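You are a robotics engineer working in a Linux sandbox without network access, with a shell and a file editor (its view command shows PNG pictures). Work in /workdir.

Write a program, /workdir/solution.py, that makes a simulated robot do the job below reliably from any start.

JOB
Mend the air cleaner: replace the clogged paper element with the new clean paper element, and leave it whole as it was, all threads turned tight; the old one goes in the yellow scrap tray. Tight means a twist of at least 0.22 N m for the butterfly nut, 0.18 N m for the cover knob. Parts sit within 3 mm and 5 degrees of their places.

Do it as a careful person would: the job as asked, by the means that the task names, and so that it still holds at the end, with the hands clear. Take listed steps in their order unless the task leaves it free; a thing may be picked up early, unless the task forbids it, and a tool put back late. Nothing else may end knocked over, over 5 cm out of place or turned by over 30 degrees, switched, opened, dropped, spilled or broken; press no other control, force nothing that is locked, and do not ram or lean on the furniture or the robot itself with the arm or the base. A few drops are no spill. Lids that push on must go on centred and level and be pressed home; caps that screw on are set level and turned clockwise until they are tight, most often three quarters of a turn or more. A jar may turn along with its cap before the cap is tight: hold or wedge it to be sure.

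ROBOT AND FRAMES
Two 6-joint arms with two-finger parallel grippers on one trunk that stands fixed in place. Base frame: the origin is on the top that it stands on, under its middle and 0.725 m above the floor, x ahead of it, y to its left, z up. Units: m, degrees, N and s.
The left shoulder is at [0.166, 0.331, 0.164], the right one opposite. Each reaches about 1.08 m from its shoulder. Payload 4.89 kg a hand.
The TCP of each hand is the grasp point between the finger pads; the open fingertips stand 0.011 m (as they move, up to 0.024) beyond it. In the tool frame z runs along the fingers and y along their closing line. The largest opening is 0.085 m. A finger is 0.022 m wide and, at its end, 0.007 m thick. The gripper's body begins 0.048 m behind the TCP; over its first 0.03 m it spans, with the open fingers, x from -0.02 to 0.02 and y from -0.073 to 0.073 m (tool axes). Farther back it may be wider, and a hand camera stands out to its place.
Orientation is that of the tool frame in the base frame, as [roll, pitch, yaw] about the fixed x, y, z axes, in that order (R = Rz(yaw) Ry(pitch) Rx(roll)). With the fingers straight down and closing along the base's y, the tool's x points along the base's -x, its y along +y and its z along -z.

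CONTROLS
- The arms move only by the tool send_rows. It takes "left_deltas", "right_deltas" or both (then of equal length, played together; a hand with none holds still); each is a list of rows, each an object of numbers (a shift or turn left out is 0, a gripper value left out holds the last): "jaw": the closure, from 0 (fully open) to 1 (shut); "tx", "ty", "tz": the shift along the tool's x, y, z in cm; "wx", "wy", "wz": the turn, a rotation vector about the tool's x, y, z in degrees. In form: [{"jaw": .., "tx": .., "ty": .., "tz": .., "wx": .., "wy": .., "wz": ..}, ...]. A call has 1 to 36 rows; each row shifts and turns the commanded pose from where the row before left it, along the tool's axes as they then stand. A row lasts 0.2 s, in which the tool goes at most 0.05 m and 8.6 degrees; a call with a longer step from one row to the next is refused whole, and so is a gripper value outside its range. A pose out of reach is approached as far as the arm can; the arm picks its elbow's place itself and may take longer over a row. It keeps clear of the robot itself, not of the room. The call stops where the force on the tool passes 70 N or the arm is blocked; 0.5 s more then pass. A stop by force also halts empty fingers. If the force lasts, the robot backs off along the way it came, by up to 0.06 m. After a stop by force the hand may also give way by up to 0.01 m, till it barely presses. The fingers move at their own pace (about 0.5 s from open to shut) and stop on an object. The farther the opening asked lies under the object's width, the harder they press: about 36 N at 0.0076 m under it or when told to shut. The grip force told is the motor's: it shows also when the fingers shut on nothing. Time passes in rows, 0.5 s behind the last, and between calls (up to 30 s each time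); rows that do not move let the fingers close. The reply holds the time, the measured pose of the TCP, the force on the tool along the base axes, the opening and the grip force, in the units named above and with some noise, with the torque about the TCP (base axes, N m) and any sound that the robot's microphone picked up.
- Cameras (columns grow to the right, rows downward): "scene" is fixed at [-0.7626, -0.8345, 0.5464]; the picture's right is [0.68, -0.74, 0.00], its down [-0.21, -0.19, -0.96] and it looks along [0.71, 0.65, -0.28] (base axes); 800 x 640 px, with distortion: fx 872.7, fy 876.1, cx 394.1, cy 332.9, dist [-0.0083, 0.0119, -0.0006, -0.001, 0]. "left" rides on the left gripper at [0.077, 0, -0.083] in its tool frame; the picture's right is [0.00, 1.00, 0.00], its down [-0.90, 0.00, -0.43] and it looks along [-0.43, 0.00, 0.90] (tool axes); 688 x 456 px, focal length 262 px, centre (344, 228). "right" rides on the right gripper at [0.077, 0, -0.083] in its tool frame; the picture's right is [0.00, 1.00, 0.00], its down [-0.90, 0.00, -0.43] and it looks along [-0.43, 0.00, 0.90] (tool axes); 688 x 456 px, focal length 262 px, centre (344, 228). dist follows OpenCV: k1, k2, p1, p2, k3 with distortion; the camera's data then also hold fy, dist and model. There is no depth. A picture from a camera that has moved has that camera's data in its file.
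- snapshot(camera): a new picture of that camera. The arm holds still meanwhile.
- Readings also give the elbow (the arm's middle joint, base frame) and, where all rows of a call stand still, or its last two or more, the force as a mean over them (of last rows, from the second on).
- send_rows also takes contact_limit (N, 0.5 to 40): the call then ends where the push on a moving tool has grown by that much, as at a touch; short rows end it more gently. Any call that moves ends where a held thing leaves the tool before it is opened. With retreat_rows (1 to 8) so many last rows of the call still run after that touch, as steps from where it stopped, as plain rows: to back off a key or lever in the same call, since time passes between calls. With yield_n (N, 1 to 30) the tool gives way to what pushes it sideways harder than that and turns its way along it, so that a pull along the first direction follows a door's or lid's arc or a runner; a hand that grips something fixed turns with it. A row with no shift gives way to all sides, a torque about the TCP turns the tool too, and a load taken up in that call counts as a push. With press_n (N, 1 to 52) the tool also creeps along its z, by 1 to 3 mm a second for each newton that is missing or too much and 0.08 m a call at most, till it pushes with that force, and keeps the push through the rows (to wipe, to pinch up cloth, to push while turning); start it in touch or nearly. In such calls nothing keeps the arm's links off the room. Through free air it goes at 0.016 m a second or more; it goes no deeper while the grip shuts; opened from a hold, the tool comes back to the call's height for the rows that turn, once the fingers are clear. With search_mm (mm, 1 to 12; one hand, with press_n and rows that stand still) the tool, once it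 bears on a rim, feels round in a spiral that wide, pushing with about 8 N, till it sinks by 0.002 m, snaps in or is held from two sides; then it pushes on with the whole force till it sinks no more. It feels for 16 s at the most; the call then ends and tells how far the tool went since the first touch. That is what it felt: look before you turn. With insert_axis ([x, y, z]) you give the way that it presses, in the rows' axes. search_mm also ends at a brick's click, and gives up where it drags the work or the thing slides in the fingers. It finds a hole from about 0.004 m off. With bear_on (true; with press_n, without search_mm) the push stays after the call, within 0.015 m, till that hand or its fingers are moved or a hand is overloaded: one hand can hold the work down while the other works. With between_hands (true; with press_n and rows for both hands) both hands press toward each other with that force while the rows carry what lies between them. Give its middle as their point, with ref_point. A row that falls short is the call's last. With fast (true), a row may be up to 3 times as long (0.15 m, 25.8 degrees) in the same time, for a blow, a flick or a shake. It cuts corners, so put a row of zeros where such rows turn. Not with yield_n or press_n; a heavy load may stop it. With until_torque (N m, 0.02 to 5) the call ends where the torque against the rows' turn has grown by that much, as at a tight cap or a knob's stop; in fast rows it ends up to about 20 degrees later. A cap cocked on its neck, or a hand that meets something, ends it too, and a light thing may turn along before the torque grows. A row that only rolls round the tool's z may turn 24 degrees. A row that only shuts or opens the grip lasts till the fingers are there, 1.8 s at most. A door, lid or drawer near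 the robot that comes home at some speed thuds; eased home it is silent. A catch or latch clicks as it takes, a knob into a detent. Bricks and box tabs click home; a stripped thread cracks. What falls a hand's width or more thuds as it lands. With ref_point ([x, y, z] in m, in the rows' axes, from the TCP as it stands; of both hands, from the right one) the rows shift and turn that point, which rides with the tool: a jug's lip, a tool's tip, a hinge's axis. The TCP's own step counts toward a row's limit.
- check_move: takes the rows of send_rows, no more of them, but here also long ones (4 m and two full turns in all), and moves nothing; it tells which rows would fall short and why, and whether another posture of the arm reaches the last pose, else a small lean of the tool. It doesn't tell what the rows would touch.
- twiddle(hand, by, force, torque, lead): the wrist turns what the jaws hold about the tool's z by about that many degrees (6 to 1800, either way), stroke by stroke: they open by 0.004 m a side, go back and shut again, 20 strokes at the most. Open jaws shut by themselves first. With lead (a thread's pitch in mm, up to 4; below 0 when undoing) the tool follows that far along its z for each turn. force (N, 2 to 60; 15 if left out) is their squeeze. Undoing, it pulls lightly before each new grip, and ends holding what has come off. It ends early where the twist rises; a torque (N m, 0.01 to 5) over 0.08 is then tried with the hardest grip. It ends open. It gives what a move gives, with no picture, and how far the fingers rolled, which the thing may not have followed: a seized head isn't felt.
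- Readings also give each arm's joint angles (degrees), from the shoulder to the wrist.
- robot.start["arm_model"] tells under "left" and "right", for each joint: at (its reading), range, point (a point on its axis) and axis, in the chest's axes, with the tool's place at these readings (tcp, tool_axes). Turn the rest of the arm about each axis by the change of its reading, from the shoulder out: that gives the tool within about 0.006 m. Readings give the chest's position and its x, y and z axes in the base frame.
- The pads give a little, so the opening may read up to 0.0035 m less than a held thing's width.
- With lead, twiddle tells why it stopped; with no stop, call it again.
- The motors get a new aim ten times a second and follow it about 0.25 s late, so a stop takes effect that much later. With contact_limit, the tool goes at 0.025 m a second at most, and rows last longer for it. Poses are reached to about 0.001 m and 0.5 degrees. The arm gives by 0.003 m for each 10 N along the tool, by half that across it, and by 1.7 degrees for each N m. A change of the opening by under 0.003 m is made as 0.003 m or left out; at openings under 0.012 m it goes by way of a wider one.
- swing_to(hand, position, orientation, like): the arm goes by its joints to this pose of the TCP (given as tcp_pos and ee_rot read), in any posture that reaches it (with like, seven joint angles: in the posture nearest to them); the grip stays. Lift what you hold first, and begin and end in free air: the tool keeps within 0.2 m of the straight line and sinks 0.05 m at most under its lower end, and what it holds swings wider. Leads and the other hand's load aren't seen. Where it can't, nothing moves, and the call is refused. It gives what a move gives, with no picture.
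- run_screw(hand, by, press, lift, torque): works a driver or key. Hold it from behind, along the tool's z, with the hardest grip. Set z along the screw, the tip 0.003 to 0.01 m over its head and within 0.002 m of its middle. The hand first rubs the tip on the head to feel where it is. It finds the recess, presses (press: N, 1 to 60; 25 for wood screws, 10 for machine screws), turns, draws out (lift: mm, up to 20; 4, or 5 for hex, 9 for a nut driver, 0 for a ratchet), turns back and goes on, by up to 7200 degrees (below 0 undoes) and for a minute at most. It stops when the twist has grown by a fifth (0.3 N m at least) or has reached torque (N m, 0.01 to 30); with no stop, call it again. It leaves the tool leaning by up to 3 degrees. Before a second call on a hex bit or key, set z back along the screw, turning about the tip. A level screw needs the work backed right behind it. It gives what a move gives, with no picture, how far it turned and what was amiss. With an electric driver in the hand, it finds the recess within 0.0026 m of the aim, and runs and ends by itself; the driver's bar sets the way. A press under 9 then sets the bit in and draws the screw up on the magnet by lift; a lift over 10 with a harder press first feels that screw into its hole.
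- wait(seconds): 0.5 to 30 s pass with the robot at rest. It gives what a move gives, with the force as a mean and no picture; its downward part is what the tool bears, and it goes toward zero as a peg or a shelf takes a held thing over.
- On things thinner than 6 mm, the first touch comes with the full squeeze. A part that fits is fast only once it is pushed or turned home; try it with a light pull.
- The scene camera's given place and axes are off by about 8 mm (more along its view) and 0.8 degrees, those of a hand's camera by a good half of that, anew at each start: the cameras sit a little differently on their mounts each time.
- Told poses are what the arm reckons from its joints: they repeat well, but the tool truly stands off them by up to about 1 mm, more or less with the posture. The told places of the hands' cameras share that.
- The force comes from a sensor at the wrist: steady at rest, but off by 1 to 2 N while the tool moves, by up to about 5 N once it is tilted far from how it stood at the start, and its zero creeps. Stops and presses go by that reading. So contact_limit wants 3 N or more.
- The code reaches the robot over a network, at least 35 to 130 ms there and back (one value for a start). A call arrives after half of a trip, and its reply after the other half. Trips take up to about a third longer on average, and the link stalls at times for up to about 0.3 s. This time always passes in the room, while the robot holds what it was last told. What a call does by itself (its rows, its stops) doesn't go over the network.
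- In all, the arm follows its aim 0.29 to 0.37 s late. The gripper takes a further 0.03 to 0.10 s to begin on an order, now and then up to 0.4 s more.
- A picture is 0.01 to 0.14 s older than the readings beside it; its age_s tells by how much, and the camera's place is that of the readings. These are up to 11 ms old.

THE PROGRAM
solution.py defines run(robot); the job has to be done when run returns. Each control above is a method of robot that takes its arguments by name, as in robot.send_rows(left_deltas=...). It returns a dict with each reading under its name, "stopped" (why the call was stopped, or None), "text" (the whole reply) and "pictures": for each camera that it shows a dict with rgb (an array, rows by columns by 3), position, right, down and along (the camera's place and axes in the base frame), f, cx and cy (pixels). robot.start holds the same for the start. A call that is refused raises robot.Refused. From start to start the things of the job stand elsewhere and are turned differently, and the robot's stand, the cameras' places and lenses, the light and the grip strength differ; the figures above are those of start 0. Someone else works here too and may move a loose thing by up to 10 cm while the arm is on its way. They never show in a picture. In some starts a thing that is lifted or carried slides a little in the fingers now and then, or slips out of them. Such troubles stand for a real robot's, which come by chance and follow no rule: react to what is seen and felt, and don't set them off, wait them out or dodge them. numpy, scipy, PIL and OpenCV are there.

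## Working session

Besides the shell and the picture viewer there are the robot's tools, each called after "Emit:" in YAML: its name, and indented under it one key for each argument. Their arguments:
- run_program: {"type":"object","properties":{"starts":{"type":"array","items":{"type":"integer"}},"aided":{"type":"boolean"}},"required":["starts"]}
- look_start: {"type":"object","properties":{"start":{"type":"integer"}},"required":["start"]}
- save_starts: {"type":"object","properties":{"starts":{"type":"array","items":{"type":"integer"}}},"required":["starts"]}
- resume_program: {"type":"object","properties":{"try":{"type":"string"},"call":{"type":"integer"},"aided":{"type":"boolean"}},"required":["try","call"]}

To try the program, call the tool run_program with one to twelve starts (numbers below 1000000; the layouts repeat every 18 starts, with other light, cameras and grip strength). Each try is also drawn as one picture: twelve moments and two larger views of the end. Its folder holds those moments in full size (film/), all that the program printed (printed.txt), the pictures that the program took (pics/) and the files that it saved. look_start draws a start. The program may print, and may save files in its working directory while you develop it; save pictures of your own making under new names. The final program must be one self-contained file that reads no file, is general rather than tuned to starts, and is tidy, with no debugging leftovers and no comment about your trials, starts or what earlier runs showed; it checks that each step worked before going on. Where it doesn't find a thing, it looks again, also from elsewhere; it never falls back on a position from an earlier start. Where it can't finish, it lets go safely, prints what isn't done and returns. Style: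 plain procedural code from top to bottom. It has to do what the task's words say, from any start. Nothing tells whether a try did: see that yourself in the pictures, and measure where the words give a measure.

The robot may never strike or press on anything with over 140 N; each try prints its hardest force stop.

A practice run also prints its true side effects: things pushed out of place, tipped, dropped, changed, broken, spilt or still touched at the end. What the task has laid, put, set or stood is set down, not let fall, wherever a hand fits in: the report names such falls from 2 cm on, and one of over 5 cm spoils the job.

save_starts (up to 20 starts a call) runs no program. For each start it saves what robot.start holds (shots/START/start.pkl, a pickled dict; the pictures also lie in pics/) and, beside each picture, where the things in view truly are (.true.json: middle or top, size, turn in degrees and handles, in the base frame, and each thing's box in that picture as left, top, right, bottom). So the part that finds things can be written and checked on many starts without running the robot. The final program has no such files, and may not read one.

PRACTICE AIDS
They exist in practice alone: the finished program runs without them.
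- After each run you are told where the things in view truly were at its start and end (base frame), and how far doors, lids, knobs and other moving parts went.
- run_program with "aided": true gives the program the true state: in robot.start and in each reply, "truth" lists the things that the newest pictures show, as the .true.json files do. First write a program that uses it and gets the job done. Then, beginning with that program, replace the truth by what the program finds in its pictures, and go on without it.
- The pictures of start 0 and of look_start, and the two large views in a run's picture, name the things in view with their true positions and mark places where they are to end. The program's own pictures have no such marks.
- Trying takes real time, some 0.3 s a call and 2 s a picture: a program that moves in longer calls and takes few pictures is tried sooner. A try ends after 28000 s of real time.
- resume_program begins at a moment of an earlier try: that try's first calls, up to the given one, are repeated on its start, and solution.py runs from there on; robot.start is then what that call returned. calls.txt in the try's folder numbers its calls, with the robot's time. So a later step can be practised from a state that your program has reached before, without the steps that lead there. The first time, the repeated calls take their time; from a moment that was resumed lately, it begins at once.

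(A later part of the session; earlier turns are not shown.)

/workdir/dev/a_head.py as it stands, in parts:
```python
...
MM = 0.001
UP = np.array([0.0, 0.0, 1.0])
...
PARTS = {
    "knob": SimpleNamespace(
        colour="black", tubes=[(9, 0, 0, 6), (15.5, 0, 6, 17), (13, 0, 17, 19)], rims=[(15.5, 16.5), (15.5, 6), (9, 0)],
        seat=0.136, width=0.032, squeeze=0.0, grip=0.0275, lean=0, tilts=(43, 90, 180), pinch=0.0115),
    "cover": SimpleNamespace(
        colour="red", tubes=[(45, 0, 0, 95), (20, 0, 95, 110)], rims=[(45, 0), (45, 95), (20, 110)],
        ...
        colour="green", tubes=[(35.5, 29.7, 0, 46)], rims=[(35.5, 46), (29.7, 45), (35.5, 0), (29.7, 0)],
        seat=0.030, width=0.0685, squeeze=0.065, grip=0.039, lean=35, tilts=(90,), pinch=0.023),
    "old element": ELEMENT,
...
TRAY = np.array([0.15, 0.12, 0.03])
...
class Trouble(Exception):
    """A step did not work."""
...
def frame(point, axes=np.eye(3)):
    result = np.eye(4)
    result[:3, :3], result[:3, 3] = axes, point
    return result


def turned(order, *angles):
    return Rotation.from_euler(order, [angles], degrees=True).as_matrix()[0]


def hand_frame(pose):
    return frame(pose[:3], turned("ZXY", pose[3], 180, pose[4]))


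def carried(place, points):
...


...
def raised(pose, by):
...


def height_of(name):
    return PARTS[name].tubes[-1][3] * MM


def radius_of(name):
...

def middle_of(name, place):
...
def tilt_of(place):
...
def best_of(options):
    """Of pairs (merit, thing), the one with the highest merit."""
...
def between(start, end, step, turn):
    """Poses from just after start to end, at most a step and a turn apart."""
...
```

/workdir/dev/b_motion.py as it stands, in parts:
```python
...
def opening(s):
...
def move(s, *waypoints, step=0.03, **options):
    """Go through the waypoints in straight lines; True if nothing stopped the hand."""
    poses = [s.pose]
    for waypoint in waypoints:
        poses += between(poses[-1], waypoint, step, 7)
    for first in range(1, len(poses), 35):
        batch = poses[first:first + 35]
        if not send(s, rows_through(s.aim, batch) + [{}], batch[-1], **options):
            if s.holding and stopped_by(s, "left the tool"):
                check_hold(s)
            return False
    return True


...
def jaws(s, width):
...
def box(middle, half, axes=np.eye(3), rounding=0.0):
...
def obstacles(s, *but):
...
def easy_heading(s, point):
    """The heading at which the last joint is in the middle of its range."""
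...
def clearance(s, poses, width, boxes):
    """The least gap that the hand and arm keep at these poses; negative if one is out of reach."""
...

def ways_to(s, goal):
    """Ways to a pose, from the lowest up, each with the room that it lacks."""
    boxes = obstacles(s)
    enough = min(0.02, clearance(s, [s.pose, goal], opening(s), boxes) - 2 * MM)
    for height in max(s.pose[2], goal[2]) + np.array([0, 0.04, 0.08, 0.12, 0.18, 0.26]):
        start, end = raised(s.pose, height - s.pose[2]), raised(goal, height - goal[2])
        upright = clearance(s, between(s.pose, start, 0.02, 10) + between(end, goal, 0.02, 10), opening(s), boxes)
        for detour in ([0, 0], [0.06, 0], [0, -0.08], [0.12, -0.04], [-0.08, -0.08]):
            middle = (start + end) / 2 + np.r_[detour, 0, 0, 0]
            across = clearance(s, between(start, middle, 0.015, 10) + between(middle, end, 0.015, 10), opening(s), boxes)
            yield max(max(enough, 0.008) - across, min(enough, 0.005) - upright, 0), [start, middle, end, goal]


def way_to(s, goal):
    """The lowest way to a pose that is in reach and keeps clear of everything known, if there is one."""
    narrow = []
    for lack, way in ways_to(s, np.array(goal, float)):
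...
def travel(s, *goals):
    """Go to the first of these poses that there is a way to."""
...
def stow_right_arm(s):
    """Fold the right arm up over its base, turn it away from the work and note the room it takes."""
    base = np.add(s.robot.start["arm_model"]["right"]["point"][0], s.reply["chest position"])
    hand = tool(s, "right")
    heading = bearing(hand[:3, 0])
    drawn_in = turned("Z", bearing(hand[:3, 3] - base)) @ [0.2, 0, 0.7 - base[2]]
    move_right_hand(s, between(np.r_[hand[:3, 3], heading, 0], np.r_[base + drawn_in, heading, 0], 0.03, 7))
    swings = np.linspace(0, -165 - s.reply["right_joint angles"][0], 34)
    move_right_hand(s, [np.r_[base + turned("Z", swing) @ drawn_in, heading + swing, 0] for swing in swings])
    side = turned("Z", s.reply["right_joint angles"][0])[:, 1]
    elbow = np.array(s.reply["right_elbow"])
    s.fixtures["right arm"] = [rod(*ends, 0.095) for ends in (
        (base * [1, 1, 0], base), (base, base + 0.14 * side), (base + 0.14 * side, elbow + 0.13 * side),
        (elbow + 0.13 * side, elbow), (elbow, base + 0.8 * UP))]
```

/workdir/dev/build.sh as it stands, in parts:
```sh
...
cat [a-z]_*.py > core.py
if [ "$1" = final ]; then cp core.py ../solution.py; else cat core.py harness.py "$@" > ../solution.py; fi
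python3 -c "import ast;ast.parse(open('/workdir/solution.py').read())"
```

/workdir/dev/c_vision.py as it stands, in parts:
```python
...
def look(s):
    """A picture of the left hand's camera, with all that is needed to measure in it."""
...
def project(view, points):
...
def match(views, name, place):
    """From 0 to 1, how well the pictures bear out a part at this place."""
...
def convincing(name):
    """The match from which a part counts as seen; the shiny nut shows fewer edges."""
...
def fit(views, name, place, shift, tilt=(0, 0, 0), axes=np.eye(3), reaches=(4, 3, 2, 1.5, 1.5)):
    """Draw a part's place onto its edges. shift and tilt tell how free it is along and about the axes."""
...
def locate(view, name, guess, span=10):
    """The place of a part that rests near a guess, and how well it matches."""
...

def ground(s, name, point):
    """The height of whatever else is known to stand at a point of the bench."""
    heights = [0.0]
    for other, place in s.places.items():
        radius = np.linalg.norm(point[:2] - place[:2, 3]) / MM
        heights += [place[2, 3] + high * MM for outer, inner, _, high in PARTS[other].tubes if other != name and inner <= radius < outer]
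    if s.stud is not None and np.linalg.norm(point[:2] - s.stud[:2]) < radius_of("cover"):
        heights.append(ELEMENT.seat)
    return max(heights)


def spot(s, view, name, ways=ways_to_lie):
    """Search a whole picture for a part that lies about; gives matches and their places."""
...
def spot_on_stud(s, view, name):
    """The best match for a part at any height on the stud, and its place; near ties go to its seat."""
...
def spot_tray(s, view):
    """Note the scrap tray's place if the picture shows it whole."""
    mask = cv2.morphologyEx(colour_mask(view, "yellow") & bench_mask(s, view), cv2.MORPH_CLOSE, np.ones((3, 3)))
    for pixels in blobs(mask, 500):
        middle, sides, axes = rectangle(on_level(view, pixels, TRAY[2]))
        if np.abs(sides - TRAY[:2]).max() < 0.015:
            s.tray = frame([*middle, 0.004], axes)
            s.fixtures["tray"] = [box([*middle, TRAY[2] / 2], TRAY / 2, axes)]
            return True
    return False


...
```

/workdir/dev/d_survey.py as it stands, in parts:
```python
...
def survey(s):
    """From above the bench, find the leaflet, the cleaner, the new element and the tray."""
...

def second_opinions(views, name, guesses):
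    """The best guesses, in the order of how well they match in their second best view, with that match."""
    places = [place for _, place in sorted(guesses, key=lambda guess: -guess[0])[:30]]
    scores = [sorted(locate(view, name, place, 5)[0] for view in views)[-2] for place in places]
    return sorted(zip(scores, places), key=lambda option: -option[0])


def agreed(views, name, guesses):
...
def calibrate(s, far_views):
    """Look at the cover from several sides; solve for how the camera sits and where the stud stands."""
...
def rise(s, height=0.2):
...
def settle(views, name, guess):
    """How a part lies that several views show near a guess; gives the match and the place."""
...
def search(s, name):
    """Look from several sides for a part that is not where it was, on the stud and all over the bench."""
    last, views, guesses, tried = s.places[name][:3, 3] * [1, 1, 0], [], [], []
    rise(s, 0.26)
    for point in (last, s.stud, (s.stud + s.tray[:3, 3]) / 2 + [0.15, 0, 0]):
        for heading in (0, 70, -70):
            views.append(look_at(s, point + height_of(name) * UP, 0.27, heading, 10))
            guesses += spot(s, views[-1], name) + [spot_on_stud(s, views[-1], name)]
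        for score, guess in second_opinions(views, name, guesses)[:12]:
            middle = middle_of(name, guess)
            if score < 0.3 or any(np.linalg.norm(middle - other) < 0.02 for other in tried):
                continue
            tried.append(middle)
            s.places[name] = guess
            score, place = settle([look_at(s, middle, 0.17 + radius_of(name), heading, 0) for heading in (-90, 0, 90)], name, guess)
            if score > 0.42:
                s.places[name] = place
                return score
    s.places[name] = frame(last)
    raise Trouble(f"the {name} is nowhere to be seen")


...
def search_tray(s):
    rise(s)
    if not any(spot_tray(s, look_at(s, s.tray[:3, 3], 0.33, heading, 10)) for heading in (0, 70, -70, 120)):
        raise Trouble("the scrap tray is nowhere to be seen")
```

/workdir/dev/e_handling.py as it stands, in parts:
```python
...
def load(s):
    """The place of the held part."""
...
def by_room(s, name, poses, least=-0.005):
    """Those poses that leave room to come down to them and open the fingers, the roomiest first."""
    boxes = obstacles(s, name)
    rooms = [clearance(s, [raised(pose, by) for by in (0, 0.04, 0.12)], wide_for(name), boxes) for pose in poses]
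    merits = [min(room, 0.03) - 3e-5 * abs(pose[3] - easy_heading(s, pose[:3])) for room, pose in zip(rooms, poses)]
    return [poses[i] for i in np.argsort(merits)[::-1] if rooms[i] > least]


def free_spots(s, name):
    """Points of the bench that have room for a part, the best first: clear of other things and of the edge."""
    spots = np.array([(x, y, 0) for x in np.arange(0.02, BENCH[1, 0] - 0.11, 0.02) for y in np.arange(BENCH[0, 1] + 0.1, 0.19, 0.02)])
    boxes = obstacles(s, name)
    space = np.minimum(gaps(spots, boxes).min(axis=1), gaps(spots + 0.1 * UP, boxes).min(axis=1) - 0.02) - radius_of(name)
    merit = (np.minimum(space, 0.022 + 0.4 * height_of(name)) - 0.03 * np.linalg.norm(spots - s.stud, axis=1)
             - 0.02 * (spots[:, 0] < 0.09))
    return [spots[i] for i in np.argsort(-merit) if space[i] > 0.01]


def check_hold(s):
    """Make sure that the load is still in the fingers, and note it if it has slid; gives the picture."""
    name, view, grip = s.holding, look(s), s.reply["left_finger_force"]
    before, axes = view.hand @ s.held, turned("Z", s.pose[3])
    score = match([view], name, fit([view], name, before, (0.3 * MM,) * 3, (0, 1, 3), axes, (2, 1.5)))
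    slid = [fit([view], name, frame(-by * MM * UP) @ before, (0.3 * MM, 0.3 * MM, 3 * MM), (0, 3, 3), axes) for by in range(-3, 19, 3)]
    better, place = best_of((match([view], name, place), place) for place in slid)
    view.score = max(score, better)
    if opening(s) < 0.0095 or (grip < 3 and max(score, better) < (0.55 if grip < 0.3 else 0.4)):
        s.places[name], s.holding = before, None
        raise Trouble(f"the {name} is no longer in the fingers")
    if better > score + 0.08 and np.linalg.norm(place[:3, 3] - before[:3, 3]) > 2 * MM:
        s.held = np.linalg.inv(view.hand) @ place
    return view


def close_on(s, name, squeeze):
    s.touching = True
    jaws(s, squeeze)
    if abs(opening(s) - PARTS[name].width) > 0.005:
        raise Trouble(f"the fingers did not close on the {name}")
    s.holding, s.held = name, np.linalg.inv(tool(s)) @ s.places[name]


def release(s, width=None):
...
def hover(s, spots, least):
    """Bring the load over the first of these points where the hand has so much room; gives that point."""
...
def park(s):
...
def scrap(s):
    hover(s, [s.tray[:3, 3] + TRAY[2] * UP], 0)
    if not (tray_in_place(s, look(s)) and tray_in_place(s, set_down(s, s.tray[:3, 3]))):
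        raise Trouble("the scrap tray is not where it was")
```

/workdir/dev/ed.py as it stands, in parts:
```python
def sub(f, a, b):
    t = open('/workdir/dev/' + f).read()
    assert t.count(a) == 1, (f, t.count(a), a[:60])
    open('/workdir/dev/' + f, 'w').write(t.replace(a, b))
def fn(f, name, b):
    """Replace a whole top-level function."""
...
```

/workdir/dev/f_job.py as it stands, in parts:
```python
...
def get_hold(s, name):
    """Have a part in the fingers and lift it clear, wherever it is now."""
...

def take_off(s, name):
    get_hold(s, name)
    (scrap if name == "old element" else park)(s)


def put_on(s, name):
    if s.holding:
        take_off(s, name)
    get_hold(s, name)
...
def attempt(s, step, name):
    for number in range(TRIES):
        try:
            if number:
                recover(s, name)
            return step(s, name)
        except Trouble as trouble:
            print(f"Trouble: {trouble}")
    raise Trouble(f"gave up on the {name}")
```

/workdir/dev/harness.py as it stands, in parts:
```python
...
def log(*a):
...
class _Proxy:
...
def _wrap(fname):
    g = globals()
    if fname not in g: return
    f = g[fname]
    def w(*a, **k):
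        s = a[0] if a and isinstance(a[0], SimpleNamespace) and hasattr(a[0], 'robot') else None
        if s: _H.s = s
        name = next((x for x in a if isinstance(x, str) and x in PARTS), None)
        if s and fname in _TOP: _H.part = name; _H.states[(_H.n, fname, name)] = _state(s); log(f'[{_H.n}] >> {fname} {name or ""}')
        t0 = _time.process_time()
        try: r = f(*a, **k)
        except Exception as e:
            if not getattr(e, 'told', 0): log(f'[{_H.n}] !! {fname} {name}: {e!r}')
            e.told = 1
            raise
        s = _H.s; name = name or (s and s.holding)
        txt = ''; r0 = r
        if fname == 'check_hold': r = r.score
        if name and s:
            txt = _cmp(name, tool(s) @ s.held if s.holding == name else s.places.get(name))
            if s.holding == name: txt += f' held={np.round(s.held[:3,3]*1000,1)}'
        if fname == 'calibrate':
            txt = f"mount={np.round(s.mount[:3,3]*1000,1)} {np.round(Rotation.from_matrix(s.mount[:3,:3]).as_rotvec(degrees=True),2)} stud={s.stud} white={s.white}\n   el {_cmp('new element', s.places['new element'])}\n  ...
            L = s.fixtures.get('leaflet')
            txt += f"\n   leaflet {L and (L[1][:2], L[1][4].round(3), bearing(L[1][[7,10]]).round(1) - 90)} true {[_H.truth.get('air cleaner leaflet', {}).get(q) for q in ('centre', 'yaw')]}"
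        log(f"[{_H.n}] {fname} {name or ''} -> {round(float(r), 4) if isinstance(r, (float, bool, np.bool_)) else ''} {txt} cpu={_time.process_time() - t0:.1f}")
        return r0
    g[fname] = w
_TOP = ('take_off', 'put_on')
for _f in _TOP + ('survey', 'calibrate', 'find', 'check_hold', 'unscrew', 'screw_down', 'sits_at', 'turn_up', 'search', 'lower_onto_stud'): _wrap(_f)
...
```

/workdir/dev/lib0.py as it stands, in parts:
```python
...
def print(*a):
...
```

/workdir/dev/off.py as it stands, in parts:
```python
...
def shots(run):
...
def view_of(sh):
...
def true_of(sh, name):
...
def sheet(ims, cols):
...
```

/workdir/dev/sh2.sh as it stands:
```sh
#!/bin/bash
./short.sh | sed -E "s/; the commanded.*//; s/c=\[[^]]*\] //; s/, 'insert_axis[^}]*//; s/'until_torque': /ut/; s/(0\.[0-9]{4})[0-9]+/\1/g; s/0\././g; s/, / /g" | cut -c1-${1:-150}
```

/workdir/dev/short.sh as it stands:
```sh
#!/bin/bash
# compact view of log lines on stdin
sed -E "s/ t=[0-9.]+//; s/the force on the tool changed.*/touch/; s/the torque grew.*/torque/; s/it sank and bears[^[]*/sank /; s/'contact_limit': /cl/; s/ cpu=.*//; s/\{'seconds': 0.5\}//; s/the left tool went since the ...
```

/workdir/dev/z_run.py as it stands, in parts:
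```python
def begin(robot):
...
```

View /tmp/m.png

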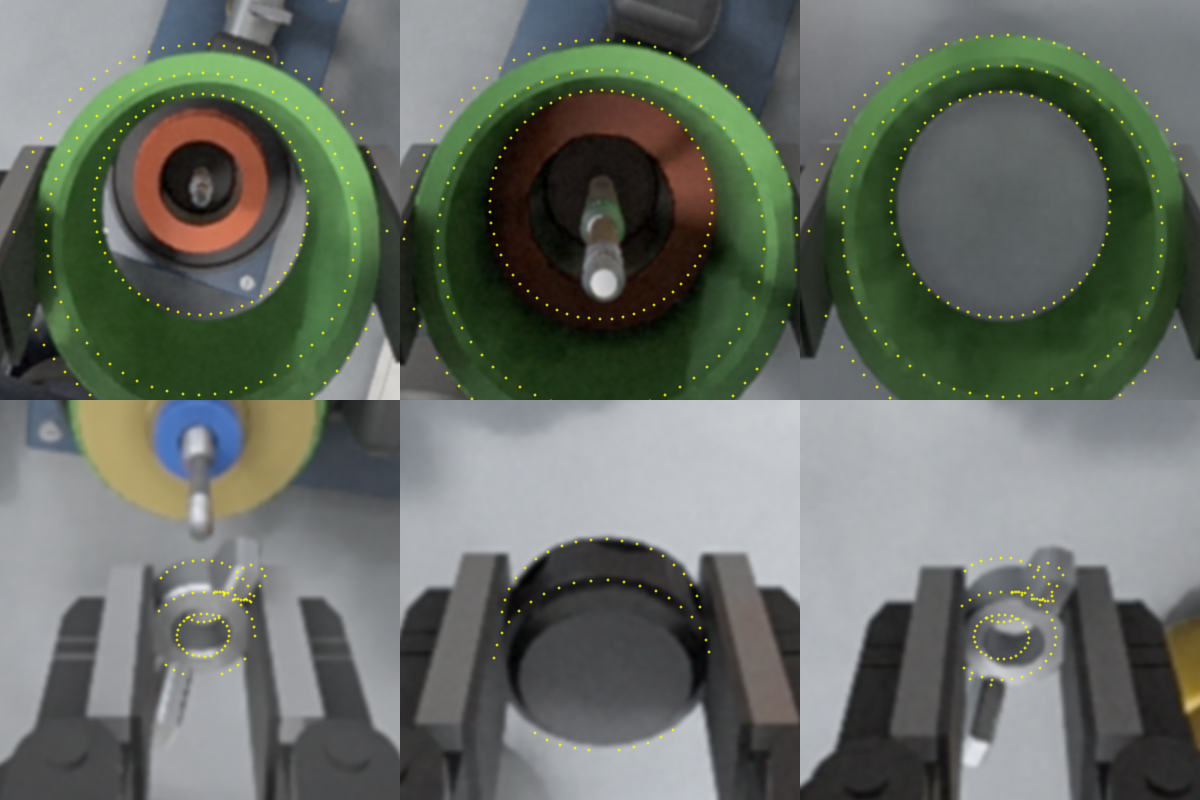

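```bash
cd /workdir/dev; cat > /tmp/e.py <<'E'
import sys; sys.path.insert(0,'/workdir/dev')
from ed import *
sub('a_head.py','width=0.0685','width=0.07')
fn('b_motion.py','ways_to','''
def ways_to(s, goal):
    """Ways to a pose, each with the room that it lacks: plain ones from the lowest up, then ones picked by chance."""
    boxes, chance = obstacles(s), np.random.default_rng(0)
    enough = min(0.02, clearance(s, [s.pose, goal], opening(s), boxes) - 2 * MM)
    shapes = [(lift, detour, 0.5) for lift in (0, 0.04, 0.08, 0.12, 0.18, 0.26)
              for detour in ([0, 0], [0.06, 0], [0, -0.08], [0.12, -0.04], [-0.08, -0.08])]
    shapes += [(chance.exponential(0.04), chance.normal(0, 0.1, 2), chance.beta(0.4, 0.4, 5)) for _ in range(120)]
    for lift, detour, shares in shapes:
        height = max(s.pose[2], goal[2]) + lift
        start, end = raised(s.pose, height - s.pose[2]), raised(goal, height - goal[2])
        middle = start + shares * (end - start) + np.r_[detour, 0, 0, 0]
        upright = clearance(s, between(s.pose, start, 0.02, 10) + between(end, goal, 0.02, 10), opening(s), boxes)
        across = clearance(s, between(start, middle, 0.015, 8) + between(middle, end, 0.015, 8), opening(s), boxes)
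        yield max(max(enough, 0.008) - across, min(enough, 0.005) - upright, 0), [start, middle, end, goal]
''')
sub('c_vision.py','''            s.fixtures["tray"] = [box([*middle, TRAY[2] / 2], TRAY / 2, axes)]
''','''            s.fixtures["tray"] = [box([*middle, TRAY[2] / 2] + side * axes @ (axis * TRAY / 2), (1 - axis) * TRAY / 2, axes, MM)
                                  for axis in np.eye(3)[:2] for side in (-1, 1)]
''')
sub('c_vision.py','''def ground(s, name, point):
    """The height of whatever else is known to stand at a point of the bench."""
    heights = [0.0]
''','''def in_tray(s, point, margin=0.0):
    return s.tray is not None and (np.abs(carried(np.linalg.inv(s.tray), point)[:2]) < TRAY[:2] / 2 - margin).all()


def ground(s, name, point):
    """The height of whatever else is known to stand at a point of the bench."""
    heights = [s.tray[2, 3] if in_tray(s, point) else 0.0]
''')
fn('d_survey.py','look_at','''
def look_at(s, point, distance, heading, lean):
    """A picture with the point in it, from a clear pose near the asked distance and heading. A load is not tipped."""
    boxes, easy, poses = obstacles(s), easy_heading(s, point), []
    sight = np.array([0, 0, 1] if s.holding else [-0.4, 0, 0.92])
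    for farther in (0, 0.04, 0.08, 0.13, 0.2):
        for other_heading, other_lean in dict.fromkeys([(heading, lean), (heading, 0), (heading / 2, lean), (0, lean), (0, 35), (0, 0)]):
            pose = np.r_[0, 0, 0, easy + other_heading, s.pose[4] if s.holding else other_lean]
            pose[:3] = point - carried(hand_frame(pose), [0.077, 0, -0.083] + (distance + farther) * sight)
            if clearance(s, [pose], opening(s), boxes) > 0.015:
                poses.append(pose)
    travel(s, *poses)
    return look(s)


def look_round(s, point, distance, headings, lean):
    """Pictures of a point from those of the headings that the hand can get to."""
    for heading in headings:
        with suppress(Trouble):
            yield look_at(s, point, distance, heading, lean)
''')
fn('d_survey.py','second_opinions','''
def second_opinions(views, name, guesses):
    """The best guesses, in the order of how well they match in their second best view, with that match."""
    places = [place for _, place in sorted(guesses, key=lambda guess: -guess[0])[:30]]
    scores = [sorted([0] + [locate(view, name, place, 5)[0] for view in views])[-2] for place in places]
    return sorted(zip(scores, places), key=lambda option: -option[0])
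''')
sub('d_survey.py','''        for heading in (0, 70, -70):
            views.append(look_at(s, point + height_of(name) * UP, 0.27, heading, 10))
            guesses += spot(s, views[-1], name) + [spot_on_stud(s, views[-1], name)]
''','''        for view in look_round(s, point + height_of(name) * UP, 0.27, (0, 70, -70), 10):
            views.append(view)
            guesses += spot(s, view, name) + [spot_on_stud(s, view, name)]
''')
sub('d_survey.py','''            score, place = settle([look_at(s, middle, 0.17 + radius_of(name), heading, 0) for heading in (-90, 0, 90)], name, guess)
            if score > 0.42:
''','''            near = list(look_round(s, middle, 0.17 + radius_of(name), (-90, 0, 90), 0))
            score, place = settle(near if len(near) > 1 else near + views, name, guess)
            if score > 0.85 * convincing(name):
''')
sub('d_survey.py','''any(spot_tray(s, look_at(s, s.tray[:3, 3], 0.33, heading, 10)) for heading in (0, 70, -70, 120))''','''any(spot_tray(s, view) for view in look_round(s, s.tray[:3, 3], 0.33, (0, 70, -70, 120), 10))''')
sub('e_handling.py','min(room, 0.03) - 3e-5 *','min(room, 0.025) - 7e-5 *')
sub('e_handling.py','if space[i] > 0.01]','if space[i] > 0.01 and not in_tray(s, spots[i])]')
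fn('e_handling.py','check_hold','''
def check_hold(s):
    """Make sure that the load is still in the fingers, and note it if it has slid; gives the picture."""
    name, view, grip = s.holding, look(s), s.reply["left_finger_force"]
    squashing = view.hand @ np.diag([1, np.clip(opening(s) / PARTS[name].width, 0.7, 1), 1, 1])
    before, axes = squashing @ s.held, turned("Z", s.pose[3])
    score = match([view], name, fit([view], name, before, (0.5 * MM,) * 3, (0, 1, 3), axes, (3, 2, 1.5)))
    slid = [fit([view], name, frame(-by * MM * UP) @ before, (0.3 * MM, 0.3 * MM, 3 * MM), (0, 3, 3), axes) for by in range(-3, 19, 3)]
    better, place = best_of((match([view], name, place), place) for place in slid)
    view.score = max(score, better)
    if opening(s) < 0.0095 or (grip < 3 and max(score, better) < (0.55 if grip < 0.3 else 0.35)):
        s.places[name], s.holding = load(s), None
        raise Trouble(f"the {name} is no longer in the fingers")
    if better > score + 0.08 and np.linalg.norm(place[:3, 3] - before[:3, 3]) > 4 * MM:
        s.held = np.linalg.inv(squashing) @ place
    return view
''')
sub('e_handling.py','PARTS[name].width) > 0.005:','PARTS[name].width) > 0.006:')
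sub('e_handling.py','hover(s, [s.tray[:3, 3] + TRAY[2] * UP], 0)','hover(s, [s.tray[:3, 3]], -0.005)')
fn('f_job.py','take_off','''
def take_off(s, name):
    place = s.places[name]
    if name == "old element" and not s.holding and tilt_of(place) > 25 and in_tray(s, middle_of(name, place), 0.025):
        return
    get_hold(s, name)
    (scrap if name == "old element" else park)(s)
''')
sub('f_job.py','except Trouble as trouble:','except (Trouble, s.robot.Refused) as trouble:')
fn('z_run.py','run','''
def get_ready(s):
    stow_right_arm(s)
    try:
        calibrate(s, survey(s))
    except Trouble as trouble:
        print(f"Trouble: {trouble}")
        s.places.clear()
        calibrate(s, survey(s))


def withdraw(s):
    """Put down what is still held, if need be on whatever is under it, and take the hand clear."""
    with suppress(Trouble, s.robot.Refused):
        if s.holding:
            get_hold(s, s.holding)
            park(s)
    with suppress(Trouble, s.robot.Refused):
        if s.holding:
            move(s, raised(s.pose, -s.pose[2]), contact_limit=5)
            release(s)
    with suppress(Trouble, s.robot.Refused):
        if s.touching:
            jaws(s, opening(s) + 0.025)
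        rise(s, 0.28)


def run(robot):
    s = begin(robot)
    steps = [(take_off, name) for name in ("knob", "cover", "nut", "seal", "lid", "foam", "old element")]
    steps += [(put_on, name) for name in ("new element", "foam", "lid", "seal", "nut", "cover", "knob")]
    try:
        get_ready(s)
        while steps:
            attempt(s, *steps[0])
            steps.pop(0)
        print("The air cleaner is mended.")
    except (Trouble, robot.Refused) as trouble:
        print(f"Stopped: {trouble}.")
        print("Not done:", ", ".join(f"{step.__name__.replace('_', ' ')} the {name}" for step, name in steps))
    withdraw(s)
''')
sub('harness.py','''    g[fname] = w''','''    g[fname] = w; w.__name__ = fname''')
E
python3 /tmp/e.py; ./build.sh inj.py; cat > t3.py <<'E'
from off import *
import re, collections
sh=[x for x in shots('020_start1') if x['n']==368][0]
s,v=view_of(sh); s.pose[2]=.26
def tr(s,*g):
    for q in g[:3]: t=time.time(); print(q,sorted(round(float(l),3) for l,w in ways_to(s,q))[:5], time.time()-t)
core.travel=tr
look_at(s,s.places['foam'][:3,3]+.046*UP,.27,0,10)
D=collections.defaultdict(list)
for d in glob.glob('/workdir/runs/020_*')+glob.glob('/workdir/runs/019_*'):
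    run=d.split('/')[-1]
    ns={int(n):p for n,p in re.findall(r'\[(\d+)\] check_hold ([a-z ]+) ->',open(d+'/log.txt').read())}
    for sh in shots(run):
        if sh['n'] in ns:
            s,v=view_of(sh); h=s.held; n=s.holding
            try: D[n].append(check_hold(s).score)
            except Trouble as e: print(run,sh['n'],e); continue
            if s.held is not h: print(run,sh['n'],n,'slid',(s.held-h)[:3,3], middle_of(n,load(s))-true_of(sh,n)['centre'])
for n in D: print(n,len(D[n]),np.percentile(D[n],[0,10,50,100]).round(2))
E
python3 t3.py
```

```text
[  0.3179  -0.2978   0.2143 119.8838  10.    ] [0.005, 0.007, 0.009, 0.011, 0.011] 1.0446856021881104
[  0.3034  -0.2725   0.2114 119.8838   0.    ] [0.006, 0.007, 0.01, 0.01, 0.011] 1.448021411895752
[  0.3132  -0.2896   0.2533 119.8838  10.    ] [0.004, 0.007, 0.009, 0.011, 0.011] 1.041883945465088
020_start12 374 foam slid [ 0.0034  0.0008 -0.0025] [-0.0006 -0.0002  0.0031]
019_start2 318 the foam is no longer in the fingers
019_start0 300 lid slid [ 0.0001  0.0001 -0.0046] [-0.0003 -0.0001  0.0016]
019_start7 373 foam slid [-0.0049  0.0002  0.0089] [ 0.0011 -0.0017 -0.0006]
knob 24 [0.44 0.47 0.6  0.68]
cover 24 [0.68 0.7  0.76 0.85]
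nut 30 [0.29 0.31 0.36 0.53]
seal 30 [0.5  0.53 0.57 0.65]
lid 31 [0.6  0.68 0.73 0.87]
foam 34 [0.37 0.72 0.77 0.86]
old element 16 [0.73 0.78 0.82 0.85]
new element 18 [0.69 0.77 0.8  0.85]
```

Emit:
run_program:
  starts: [3,5,8,10,11,15]
  aided: true

```text
start 3: the program ran to its end; ended at 651 s after 427 calls; force stops 0; side effects: none; picture: runs/021_start3/film.png
truly, at the start (base frame, m): clean paper element middle [0.274, -0.058, 0.026], turned -104.0 degrees; cleaner cover middle [0.02, 0.12, 0.081], turned -90.0 degrees; cover knob middle [0.02, 0.12, 0.146], turned -90.0 degrees; air cleaner leaflet middle [0.358, 0.281, 0.133], turned -101.0 degrees
truly, at the end (base frame, m): clean paper element middle [0.274, -0.058, 0.026], turned -104.0 degrees; foam sleeve middle [0.02, 0.12, 0.053], turned -90.0 degrees; element lid middle [0.02, 0.12, 0.085], turned -90.0 degrees; rubber seal middle [0.09, 0.055, 0.005], turned -148.0 degrees; cleaner cover middle [0.44, -0.08, 0.055], turned -58.0 degrees; butterfly nut middle [0.14, 0.06, 0.009], turned -158.0 degrees; cover knob middle [0.14, 0.123, 0.01], turned 83.0 degrees; air scrap top [0.17, -0.27, 0.004], turned -90.0 degrees; air cleaner leaflet middle [0.358, 0.281, 0.133], turned -101.0 degrees; yellow scrap tray middle [0.17, -0.27, 0.015], turned -90.0 degrees
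Trouble: the seal is no longer in the fingers
Trouble: there is no clear way for the hand
Trouble: there is no clear way for the hand
Trouble: there is no clear way for the hand
Trouble: there is no clear way for the hand
Trouble: there is no clear way for the hand
Trouble: there is no clear way for the hand
Trouble: there is no clear way for the hand
Stopped: gave up on the seal.
Not done: take off the seal, take off the lid, take off the foam, take off the old element, put on the new element, put on the foam, put on the lid, put on the seal, put on the nut, put on the cover, put on the knob

start 5: the program ran to its end; ended at 848 s after 480 calls; force stops 0; side effects: none; picture: runs/021_start5/film.png
truly, at the start (base frame, m): clean paper element middle [0.152, 0.108, 0.026], turned 61.0 degrees; cleaner cover middle [0.02, 0.12, 0.081], turned -90.0 degrees; cover knob middle [0.02, 0.12, 0.146], turned -90.0 degrees
truly, at the end (base frame, m): clean paper element middle [0.244, 0.11, 0.026], turned 171.0 degrees; foam sleeve middle [0.02, 0.12, 0.053], turned -90.0 degrees; element lid middle [0.02, 0.12, 0.085], turned -89.0 degrees; rubber seal middle [0.02, 0.12, 0.096], turned -89.0 degrees; cleaner cover middle [0.42, -0.12, 0.055], turned -63.0 degrees; butterfly nut middle [0.209, 0.233, 0.008], turned 100.0 degrees; cover knob middle [0.159, 0.021, 0.01], turned 131.0 degrees; clogged paper element middle [0.02, 0.12, 0.052], turned -90.0 degrees; air scrap top [0.232, -0.165, 0.004], turned -92.0 degrees; air cleaner leaflet middle [0.372, 0.238, 0.133], turned -88.0 degrees
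Trouble: the knob is no longer in the fingers
Trouble: the nut is no longer in the fingers
Trouble: the nut is no longer in the fingers
Trouble: there is no clear way for the hand
Trouble: there is no clear way for the hand
Trouble: there is no clear way for the hand
Trouble: there is no clear way for the hand
Trouble: there is no clear way for the hand
Trouble: there is no clear way for the hand
Stopped: gave up on the nut.
Not done: take off the nut, take off the seal, take off the lid, take off the foam, take off the old element, put on the new element, put on the foam, put on the lid, put on the seal, put on the nut, put on the cover, put on the knob

start 8: the program ran to its end; ended at 1030 s after 619 calls; force stops 0; side effects: none; picture: runs/021_start8/film.png
truly, at the start (base frame, m): clean paper element middle [0.237, -0.055, 0.026], turned -171.0 degrees; cleaner cover middle [0.07, 0.12, 0.081], turned -90.0 degrees; cover knob middle [0.07, 0.12, 0.146], turned -90.0 degrees; air scrap top [0.22, -0.27, 0.004], turned -90.0 degrees; air cleaner leaflet middle [0.412, 0.273, 0.133], turned -94.0 degrees
truly, at the end (base frame, m): 
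Trouble: the cover is no longer in the fingers
Trouble: the cover is nowhere to be seen
Trouble: the cover is nowhere to be seen
Trouble: the cover is nowhere to be seen
Trouble: the cover is nowhere to be seen
Trouble: the cover is nowhere to be seen
Trouble: the cover is nowhere to be seen
Trouble: the cover is nowhere to be seen
Stopped: gave up on the cover.
Not done: take off the cover, take off the nut, take off the seal, take off the lid, take off the foam, take off the old element, put on the new element, put on the foam, put on the lid, put on the seal, put on the nut, put on the cover, put on the knob

start 10: the program ran to its end; ended at 756 s after 463 calls; force stops 0; side effects: none; picture: runs/021_start10/film.png
truly, at the start (base frame, m): clean paper element middle [0.142, -0.022, 0.026], turned 52.0 degrees; cleaner cover middle [0.07, 0.12, 0.081], turned -90.0 degrees; cover knob middle [0.07, 0.12, 0.146], turned -90.0 degrees; air scrap top [0.22, -0.27, 0.004], turned -90.0 degrees; air cleaner leaflet middle [0.45, 0.226, 0.133], turned -82.0 degrees
truly, at the end (base frame, m): clean paper element middle [0.142, -0.022, 0.026], turned 52.0 degrees; foam sleeve middle [0.084, 0.024, 0.023], turned -91.0 degrees; element lid middle [0.281, 0.1, 0.007], turned -63.0 degrees; rubber seal middle [0.221, 0.16, 0.005], turned 20.0 degrees; cleaner cover middle [0.301, -0.08, 0.055], turned -79.0 degrees; butterfly nut middle [0.2, 0.059, 0.009], turned -111.0 degrees; cover knob middle [0.18, 0.12, 0.01], turned 88.0 degrees; clogged paper element middle [0.07, 0.12, 0.052], turned -90.0 degrees; yellow scrap tray middle [0.22, -0.27, 0.015], turned -90.0 degrees
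Trouble: the foam is no longer in the fingers
Trouble: there is no clear way for the hand
Trouble: there is no clear way for the hand
Trouble: there is no clear way for the hand
Trouble: there is no clear way for the hand
Trouble: there is no clear way for the hand
Trouble: there is no clear way for the hand
Trouble: there is no clear way for the hand
Stopped: gave up on the foam.
Not done: take off the foam, take off the old element, put on the new element, put on the foam, put on the lid, put on the seal, put on the nut, put on the cover, put on the knob

start 11: the program ran to its end; ended at 1481 s after 1271 calls; force stops 0; side effects: air clogged was dropped, not set down; picture: runs/021_start11/film.png
truly, at the start (base frame, m): clean paper element middle [0.181, 0.013, 0.026], turned 9.0 degrees; cleaner cover middle [0.02, 0.12, 0.081], turned -90.0 degrees; cover knob middle [0.02, 0.12, 0.146], turned -90.0 degrees; air cleaner leaflet middle [0.368, 0.275, 0.133], turned -100.0 degrees
truly, at the end (base frame, m): clean paper element middle [0.02, 0.12, 0.052], turned 7.0 degrees; foam sleeve middle [0.019, 0.121, 0.053], turned -152.0 degrees; element lid middle [0.02, 0.119, 0.085], turned -56.0 degrees; rubber seal middle [0.02, 0.12, 0.096], turned -86.0 degrees; cleaner cover middle [0.301, -0.1, 0.055], turned -70.0 degrees; butterfly nut middle [0.131, -0.004, 0.007], turned 8.0 degrees; cover knob middle [0.14, 0.12, 0.01], turned -157.0 degrees; clogged paper element middle [0.167, -0.271, 0.03], turned -52.0 degrees; yellow scrap tray middle [0.17, -0.27, 0.015], turned -90.0 degrees; air cleaner leaflet middle [0.368, 0.275, 0.133], turned -100.0 degrees
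Trouble: the knob is no longer in the fingers
Trouble: the foam is no longer in the fingers
Trouble: the old element is no longer in the fingers
Trouble: the lid is no longer in the fingers
Trouble: the lid is no longer in the fingers
Trouble: the nut is not where it should be
Trouble: there is no clear way for the hand
Trouble: there is no clear way for the hand
Trouble: there is no clear way for the hand
Trouble: there is no clear way for the hand
Trouble: there is no clear way for the hand
Trouble: there is no clear way for the hand
Trouble: the nut is not where it should be
Stopped: gave up on the nut.
Not done: put on the nut, put on the cover, put on the knob

start 15: the program ran to its end; ended at 414 s after 282 calls; force stops 0; side effects: none; picture: runs/021_start15/film.png
truly, at the start (base frame, m): clean paper element middle [0.167, 0.057, 0.026], turned -140.0 degrees; cleaner cover middle [0.02, 0.17, 0.081], turned -90.0 degrees; cover knob middle [0.02, 0.17, 0.146], turned -90.0 degrees; air scrap top [0.17, -0.22, 0.004], turned -90.0 degrees; air cleaner leaflet middle [0.388, 0.288, 0.133], turned -92.0 degrees
truly, at the end (base frame, m): clean paper element middle [0.167, 0.057, 0.026], turned -140.0 degrees; cleaner cover middle [0.02, 0.17, 0.081], turned -90.0 degrees; cover knob middle [0.147, 0.236, 0.01], turned -77.0 degrees; air cleaner leaflet middle [0.388, 0.288, 0.133], turned -92.0 degrees
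Trouble: the knob is no longer in the fingers
Trouble: there is no clear way for the hand
Trouble: there is no clear way for the hand
Trouble: there is no clear way for the hand
Trouble: there is no clear way for the hand
Trouble: there is no clear way for the hand
Trouble: there is no clear way for the hand
Trouble: there is no clear way for the hand
Stopped: gave up on the knob.
Not done: take off the knob, take off the cover, take off the nut, take off the seal, take off the lid, take off the foam, take off the old element, put on the new element, put on the foam, put on the lid, put on the seal, put on the nut, put on the cover, put on the knob
```

```bash
cd /workdir/dev; for f in ../runs/021_*/log.txt; do echo $f; grep -E '!!|\] search|\] turn_up|MOVED' $f | ./sh2.sh 125 | sed -E "s/Trouble\('(.*)'\)/\1/; s/ age=0//" | grep -v 'no longer in' | head -16; done
```

```text
../runs/021_start10/log.txt
[321] !! INJECTED slip of foam at [.0855 -.0101 .2081]
[341] search foam -> .6557 tilt=.2 yaw=-0 err=[.1 1.1 1.2] true tilt=0 yaw=-91.0
[342] !! take_off foam: there is no clear way for the hand
[361] search foam -> .6502 tilt=.0 yaw=-0 err=[.1 .9 1. ] true tilt=0 yaw=-91.0
[362] !! take_off foam: there is no clear way for the hand
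[381] search foam -> .6517 tilt=.1 yaw=-0 err=[.1 1.1 1. ] true tilt=0 yaw=-91.0
[382] !! take_off foam: there is no clear way for the hand
[401] search foam -> .6587 tilt=.2 yaw=-0 err=[.1 .8 1. ] true tilt=0 yaw=-91.0
[402] !! take_off foam: there is no clear way for the hand
[421] search foam -> .6492 tilt=.1 yaw=-0 err=[.2 .7 .9] true tilt=0 yaw=-91.0
[422] !! take_off foam: there is no clear way for the hand
[441] search foam -> .6481 tilt=.2 yaw=-0 err=[.2 .9 .9] true tilt=0 yaw=-91.0
[442] !! take_off foam: there is no clear way for the hand
[461] search foam -> .6411 tilt=.3 yaw=-0 err=[.1 .9 .8] true tilt=0 yaw=-91.0
[462] !! take_off foam: there is no clear way for the hand
../runs/021_start11/log.txt
[154] search knob -> .6711 tilt=2.6 yaw=-0 err=[-1.4 .3 -1.9] true tilt=0 yaw=-156.0
[356] !! INJECTED slip of foam at [.4136 -.0485 .2091]
[376] search foam -> .8084 tilt=.4 yaw=0 err=[-1.2 -.4 .9] true tilt=0 yaw=-95.0
[407] !! INJECTED slip of old element at [.1717 -.2716 .1114]
[427] search old element -> .8049 tilt=.4 yaw=-0 err=[-.9 .5 -. ] true tilt=0 yaw=-47.0
[501] !! INJECTED slip of lid at [.1306 -.0481 .1934]
[501] MOVED butterfly nut [.14 -.058 .009] yaw -7.0 (call 499) -> [.131 -.004 .007] yaw 8.0 tilt 132
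[521] search lid -> .7564 tilt=.1 yaw=0 err=[-1.3 -.1 -1.5] true tilt=0 yaw=-53.0
[533] !! INJECTED slip of lid at [.1686 -.0748 .1368]
[553] search lid -> .7612 tilt=.4 yaw=0 err=[-.8 .5 -1.4] true tilt=0 yaw=-47.0
[601] !! find nut: the nut is not where it should be
[656] search nut -> .4127 tilt=129.6 yaw=-166 err=[-2.5 1.2 -.8] true tilt=132 yaw=8.0
[657] !! turn_up nut: there is no clear way for the hand
[846] search nut -> .552 tilt=93.0 yaw=-0 err=[-106.7 259.1 1.9] true tilt=132 yaw=8.0 age=16
[847] !! turn_up nut: there is no clear way for the hand
[875] search nut -> .4378 tilt=87.5 yaw=-112 err=[-21. 382.6 1. ] true tilt=132 yaw=8.0 age=7
../runs/021_start15/log.txt
[131] !! INJECTED slip of knob at [.066 .1612 .1973]
[151] search knob -> .7348 tilt=4.0 yaw=0 err=[-.3 -1.2 -.3] true tilt=180 yaw=-77.0
[152] !! take_off knob: there is no clear way for the hand
[180] search knob -> .7493 tilt=4.4 yaw=0 err=[-.6 -1.5 -.7] true tilt=180 yaw=-77.0
[181] !! take_off knob: there is no clear way for the hand
[200] search knob -> .7261 tilt=3.5 yaw=0 err=[-.7 -1.2 -.8] true tilt=180 yaw=-77.0
[201] !! take_off knob: there is no clear way for the hand
[220] search knob -> .7134 tilt=3.8 yaw=-0 err=[-.4 -1.3 -.6] true tilt=180 yaw=-77.0
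[221] !! take_off knob: there is no clear way for the hand
[240] search knob -> .7136 tilt=4.1 yaw=-0 err=[-.4 -1.4 -.2] true tilt=180 yaw=-77.0
[241] !! take_off knob: there is no clear way for the hand
[260] search knob -> .7023 tilt=3.5 yaw=-0 err=[-.6 -1.3 -.7] true tilt=180 yaw=-77.0
[261] !! take_off knob: there is no clear way for the hand
[280] search knob -> .7311 tilt=4.0 yaw=-0 err=[-.5 -1.3 -.6] true tilt=180 yaw=-77.0
[281] !! take_off knob: there is no clear way for the hand
../runs/021_start3/log.txt
[285] !! INJECTED slip of seal at [.1599 -.0002 .0855]
[305] search seal -> .7908 tilt=2.0 yaw=-0 err=[ .2 -. .3] true tilt=0 yaw=-148.0
[306] !! take_off seal: there is no clear way for the hand
[325] search seal -> .7742 tilt=1.2 yaw=-0 err=[ .1 -.2 -.1] true tilt=0 yaw=-148.0
[326] !! take_off seal: there is no clear way for the hand
[345] search seal -> .7649 tilt=1.3 yaw=0 err=[-. -.1 .2] true tilt=0 yaw=-148.0
[346] !! take_off seal: there is no clear way for the hand
[365] search seal -> .7816 tilt=1.5 yaw=0 err=[ .1 -.1 .3] true tilt=0 yaw=-148.0
[366] !! take_off seal: there is no clear way for the hand
[385] search seal -> .7766 tilt=1.5 yaw=0 err=[ .1 -.2 .2] true tilt=0 yaw=-148.0
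[386] !! take_off seal: there is no clear way for the hand
[405] search seal -> .772 tilt=1.6 yaw=0 err=[ .1 -.2 -.2] true tilt=0 yaw=-148.0
[406] !! take_off seal: there is no clear way for the hand
[425] search seal -> .7762 tilt=1.3 yaw=-0 err=[ . -.3 .1] true tilt=0 yaw=-148.0
[426] !! take_off seal: there is no clear way for the hand
../runs/021_start5/log.txt
[131] !! INJECTED slip of knob at [.148 .0293 .1989]
[151] search knob -> .6455 tilt=.6 yaw=0 err=[-.1 .9 -.2] true tilt=0 yaw=134.0
[299] !! INJECTED slip of nut at [.2196 .1596 .0859]
[319] search nut -> .3906 tilt=88.1 yaw=46 err=[ -71.3 -111.5 46.2] true tilt=90 yaw=10.0
[327] MOVED clean paper element [.15 .108 .027] yaw 62.0 (call 326) -> [.15 .108 .066] yaw 62.0 tilt 2
[331] !! INJECTED slip of nut at [.2123 .0477 .1065]
[331] MOVED clean paper element [.15 .108 .066] yaw 62.0 (call 329) -> [.244 .11 .026] yaw 171.0 tilt 0
[351] search nut -> .3747 tilt=9.6 yaw=102 err=[-219.7 -145.6 1.9] true tilt=90 yaw=10.0
[352] !! turn_up nut: there is no clear way for the hand
[389] search nut -> .4242 tilt=96.8 yaw=106 err=[ 8. 113.7 2.3] true tilt=90 yaw=10.0
[390] !! turn_up nut: there is no clear way for the hand
[409] search nut -> .431 tilt=81.1 yaw=92 err=[72.7 81.7 -2.1] true tilt=90 yaw=10.0
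[410] !! turn_up nut: there is no clear way for the hand
[438] search nut -> .5731 tilt=77.3 yaw=89 err=[72. 81.2 2. ] true tilt=90 yaw=10.0
[439] !! turn_up nut: there is no clear way for the hand
[458] search nut -> .4092 tilt=83.1 yaw=92 err=[72.5 81.6 -1.4] true tilt=90 yaw=10.0
../runs/021_start8/log.txt
[149] !! INJECTED slip of cover at [.3792 -.1204 .2071]
[214] !! search cover: the cover is nowhere to be seen
[286] !! search cover: the cover is nowhere to be seen
[349] !! search cover: the cover is nowhere to be seen
[430] !! search cover: the cover is nowhere to be seen
[493] !! search cover: the cover is nowhere to be seen
[556] !! search cover: the cover is nowhere to be seen
[619] !! search cover: the cover is nowhere to be seen
```

```bash
cd /workdir/runs; for f in 01[23489]_*/log.txt 020*/log.txt; do grep -H 'left the tool' $f | grep -v 'o=0.06[0-9]* g=[1-9]\|o=0.07' | sed -E 's/ t=[0-9.]+//; s/ y=.* o=/ o=/; s/STOP.*//; s/\/log.txt: *//'; done; cd ../dev; cat > t3.py <<'E'
from off import *
ims=[]
for run,lo,hi,name in (('021_start15',140,151,'knob'),('021_start11',640,657,'nut'),('021_start5',300,470,'nut')):
    L=[]
    for sh in shots(run):
        t=true_of(sh,name)
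        if lo<=sh['n']<=hi and t:
            L.append((np.linalg.norm(np.subtract(sh['pic']['position'],t['centre'])),sh['n'],sh,t))
    for d,n,sh,t in sorted(L,key=lambda x:x[0])[:3]:
        s,v=view_of(sh); c=project(v,np.array(t['centre'])); print(run,n,round(d,3),t['tilt'])
        ims.append(cv2.resize(cv2.getRectSubPix(np.uint8(np.clip(v.rgb,0,1)**.7*255),(80,80),tuple(map(float,c))),None,fx=3,fy=3,interpolation=cv2.INTER_CUBIC))
sheet(ims,3); a=cv2.imread('/tmp/m.png')
big=[np.uint8(np.clip(view_of([x for x in shots(r) if x['n']>=n][0])[1].rgb,0,1)**.8*255)[...,::-1] for r,n in (('021_start3',288),('021_start5',303))]
b=cv2.resize(np.vstack(big),(543,720),interpolation=cv2.INTER_AREA); cv2.imwrite('/tmp/m.png',np.hstack([a,b]))
E
python3 t3.py
```

```text
013_start13.134 send {'contact_limit': 20} p=[0.02, 0.1706, 0.2274] o=0.0 g=29.2 
018_start13.280 send {'contact_limit': 20} p=[0.0198, 0.1706, 0.1727] o=0.0 g=28.1 
018_start13[280] !! take_off lid: Trouble('the lid could not be lifted: stopped in row 3 (left hand): the held thing left the tool; the commanded pose is now the measured one')
018_start13.392 send  p=[0.0636, 0.1682, 0.1905] o=0.0172 g=0.1 
018_start13[392] !! lower_onto_stud None: Trouble('the hand was stopped on its way: stopped in row 15 (left hand): the held thing left the tool; the commanded pose is now the measured one')
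018_start2.138 send  p=[0.4207, -0.18, 0.2018] o=0.0 g=25.7 
018_start2[138] !! take_off cover: Trouble('the hand was stopped on its way: stopped in row 23 (left hand): the held thing left the tool; the commanded pose is now the measured one')
019_start2.317 send {'contact_limit': 20} p=[0.0693, 0.1207, 0.1392] o=0.066 g=0.1 
019_start2[317] !! take_off foam: Trouble('the foam could not be lifted: stopped in row 3 (left hand): the held thing left the tool; the commanded pose is now the measured one')
019_start7[372] !! put_on foam: Trouble('the foam could not be lifted: stopped in row 1 (left hand): the held thing left the tool; the commanded pose is now the measured one')
020_start4.396 send  p=[0.28, -0.0602, 0.1438] o=0.0 g=31.1 
021_start15 148 0.188 180
021_start15 151 0.188 180
021_start15 145 0.188 180
021_start11 653 0.192 132
021_start11 650 0.192 132
021_start11 656 0.193 132
021_start5 426 0.186 90
021_start5 300 0.193 90
021_start5 368 0.193 90
```

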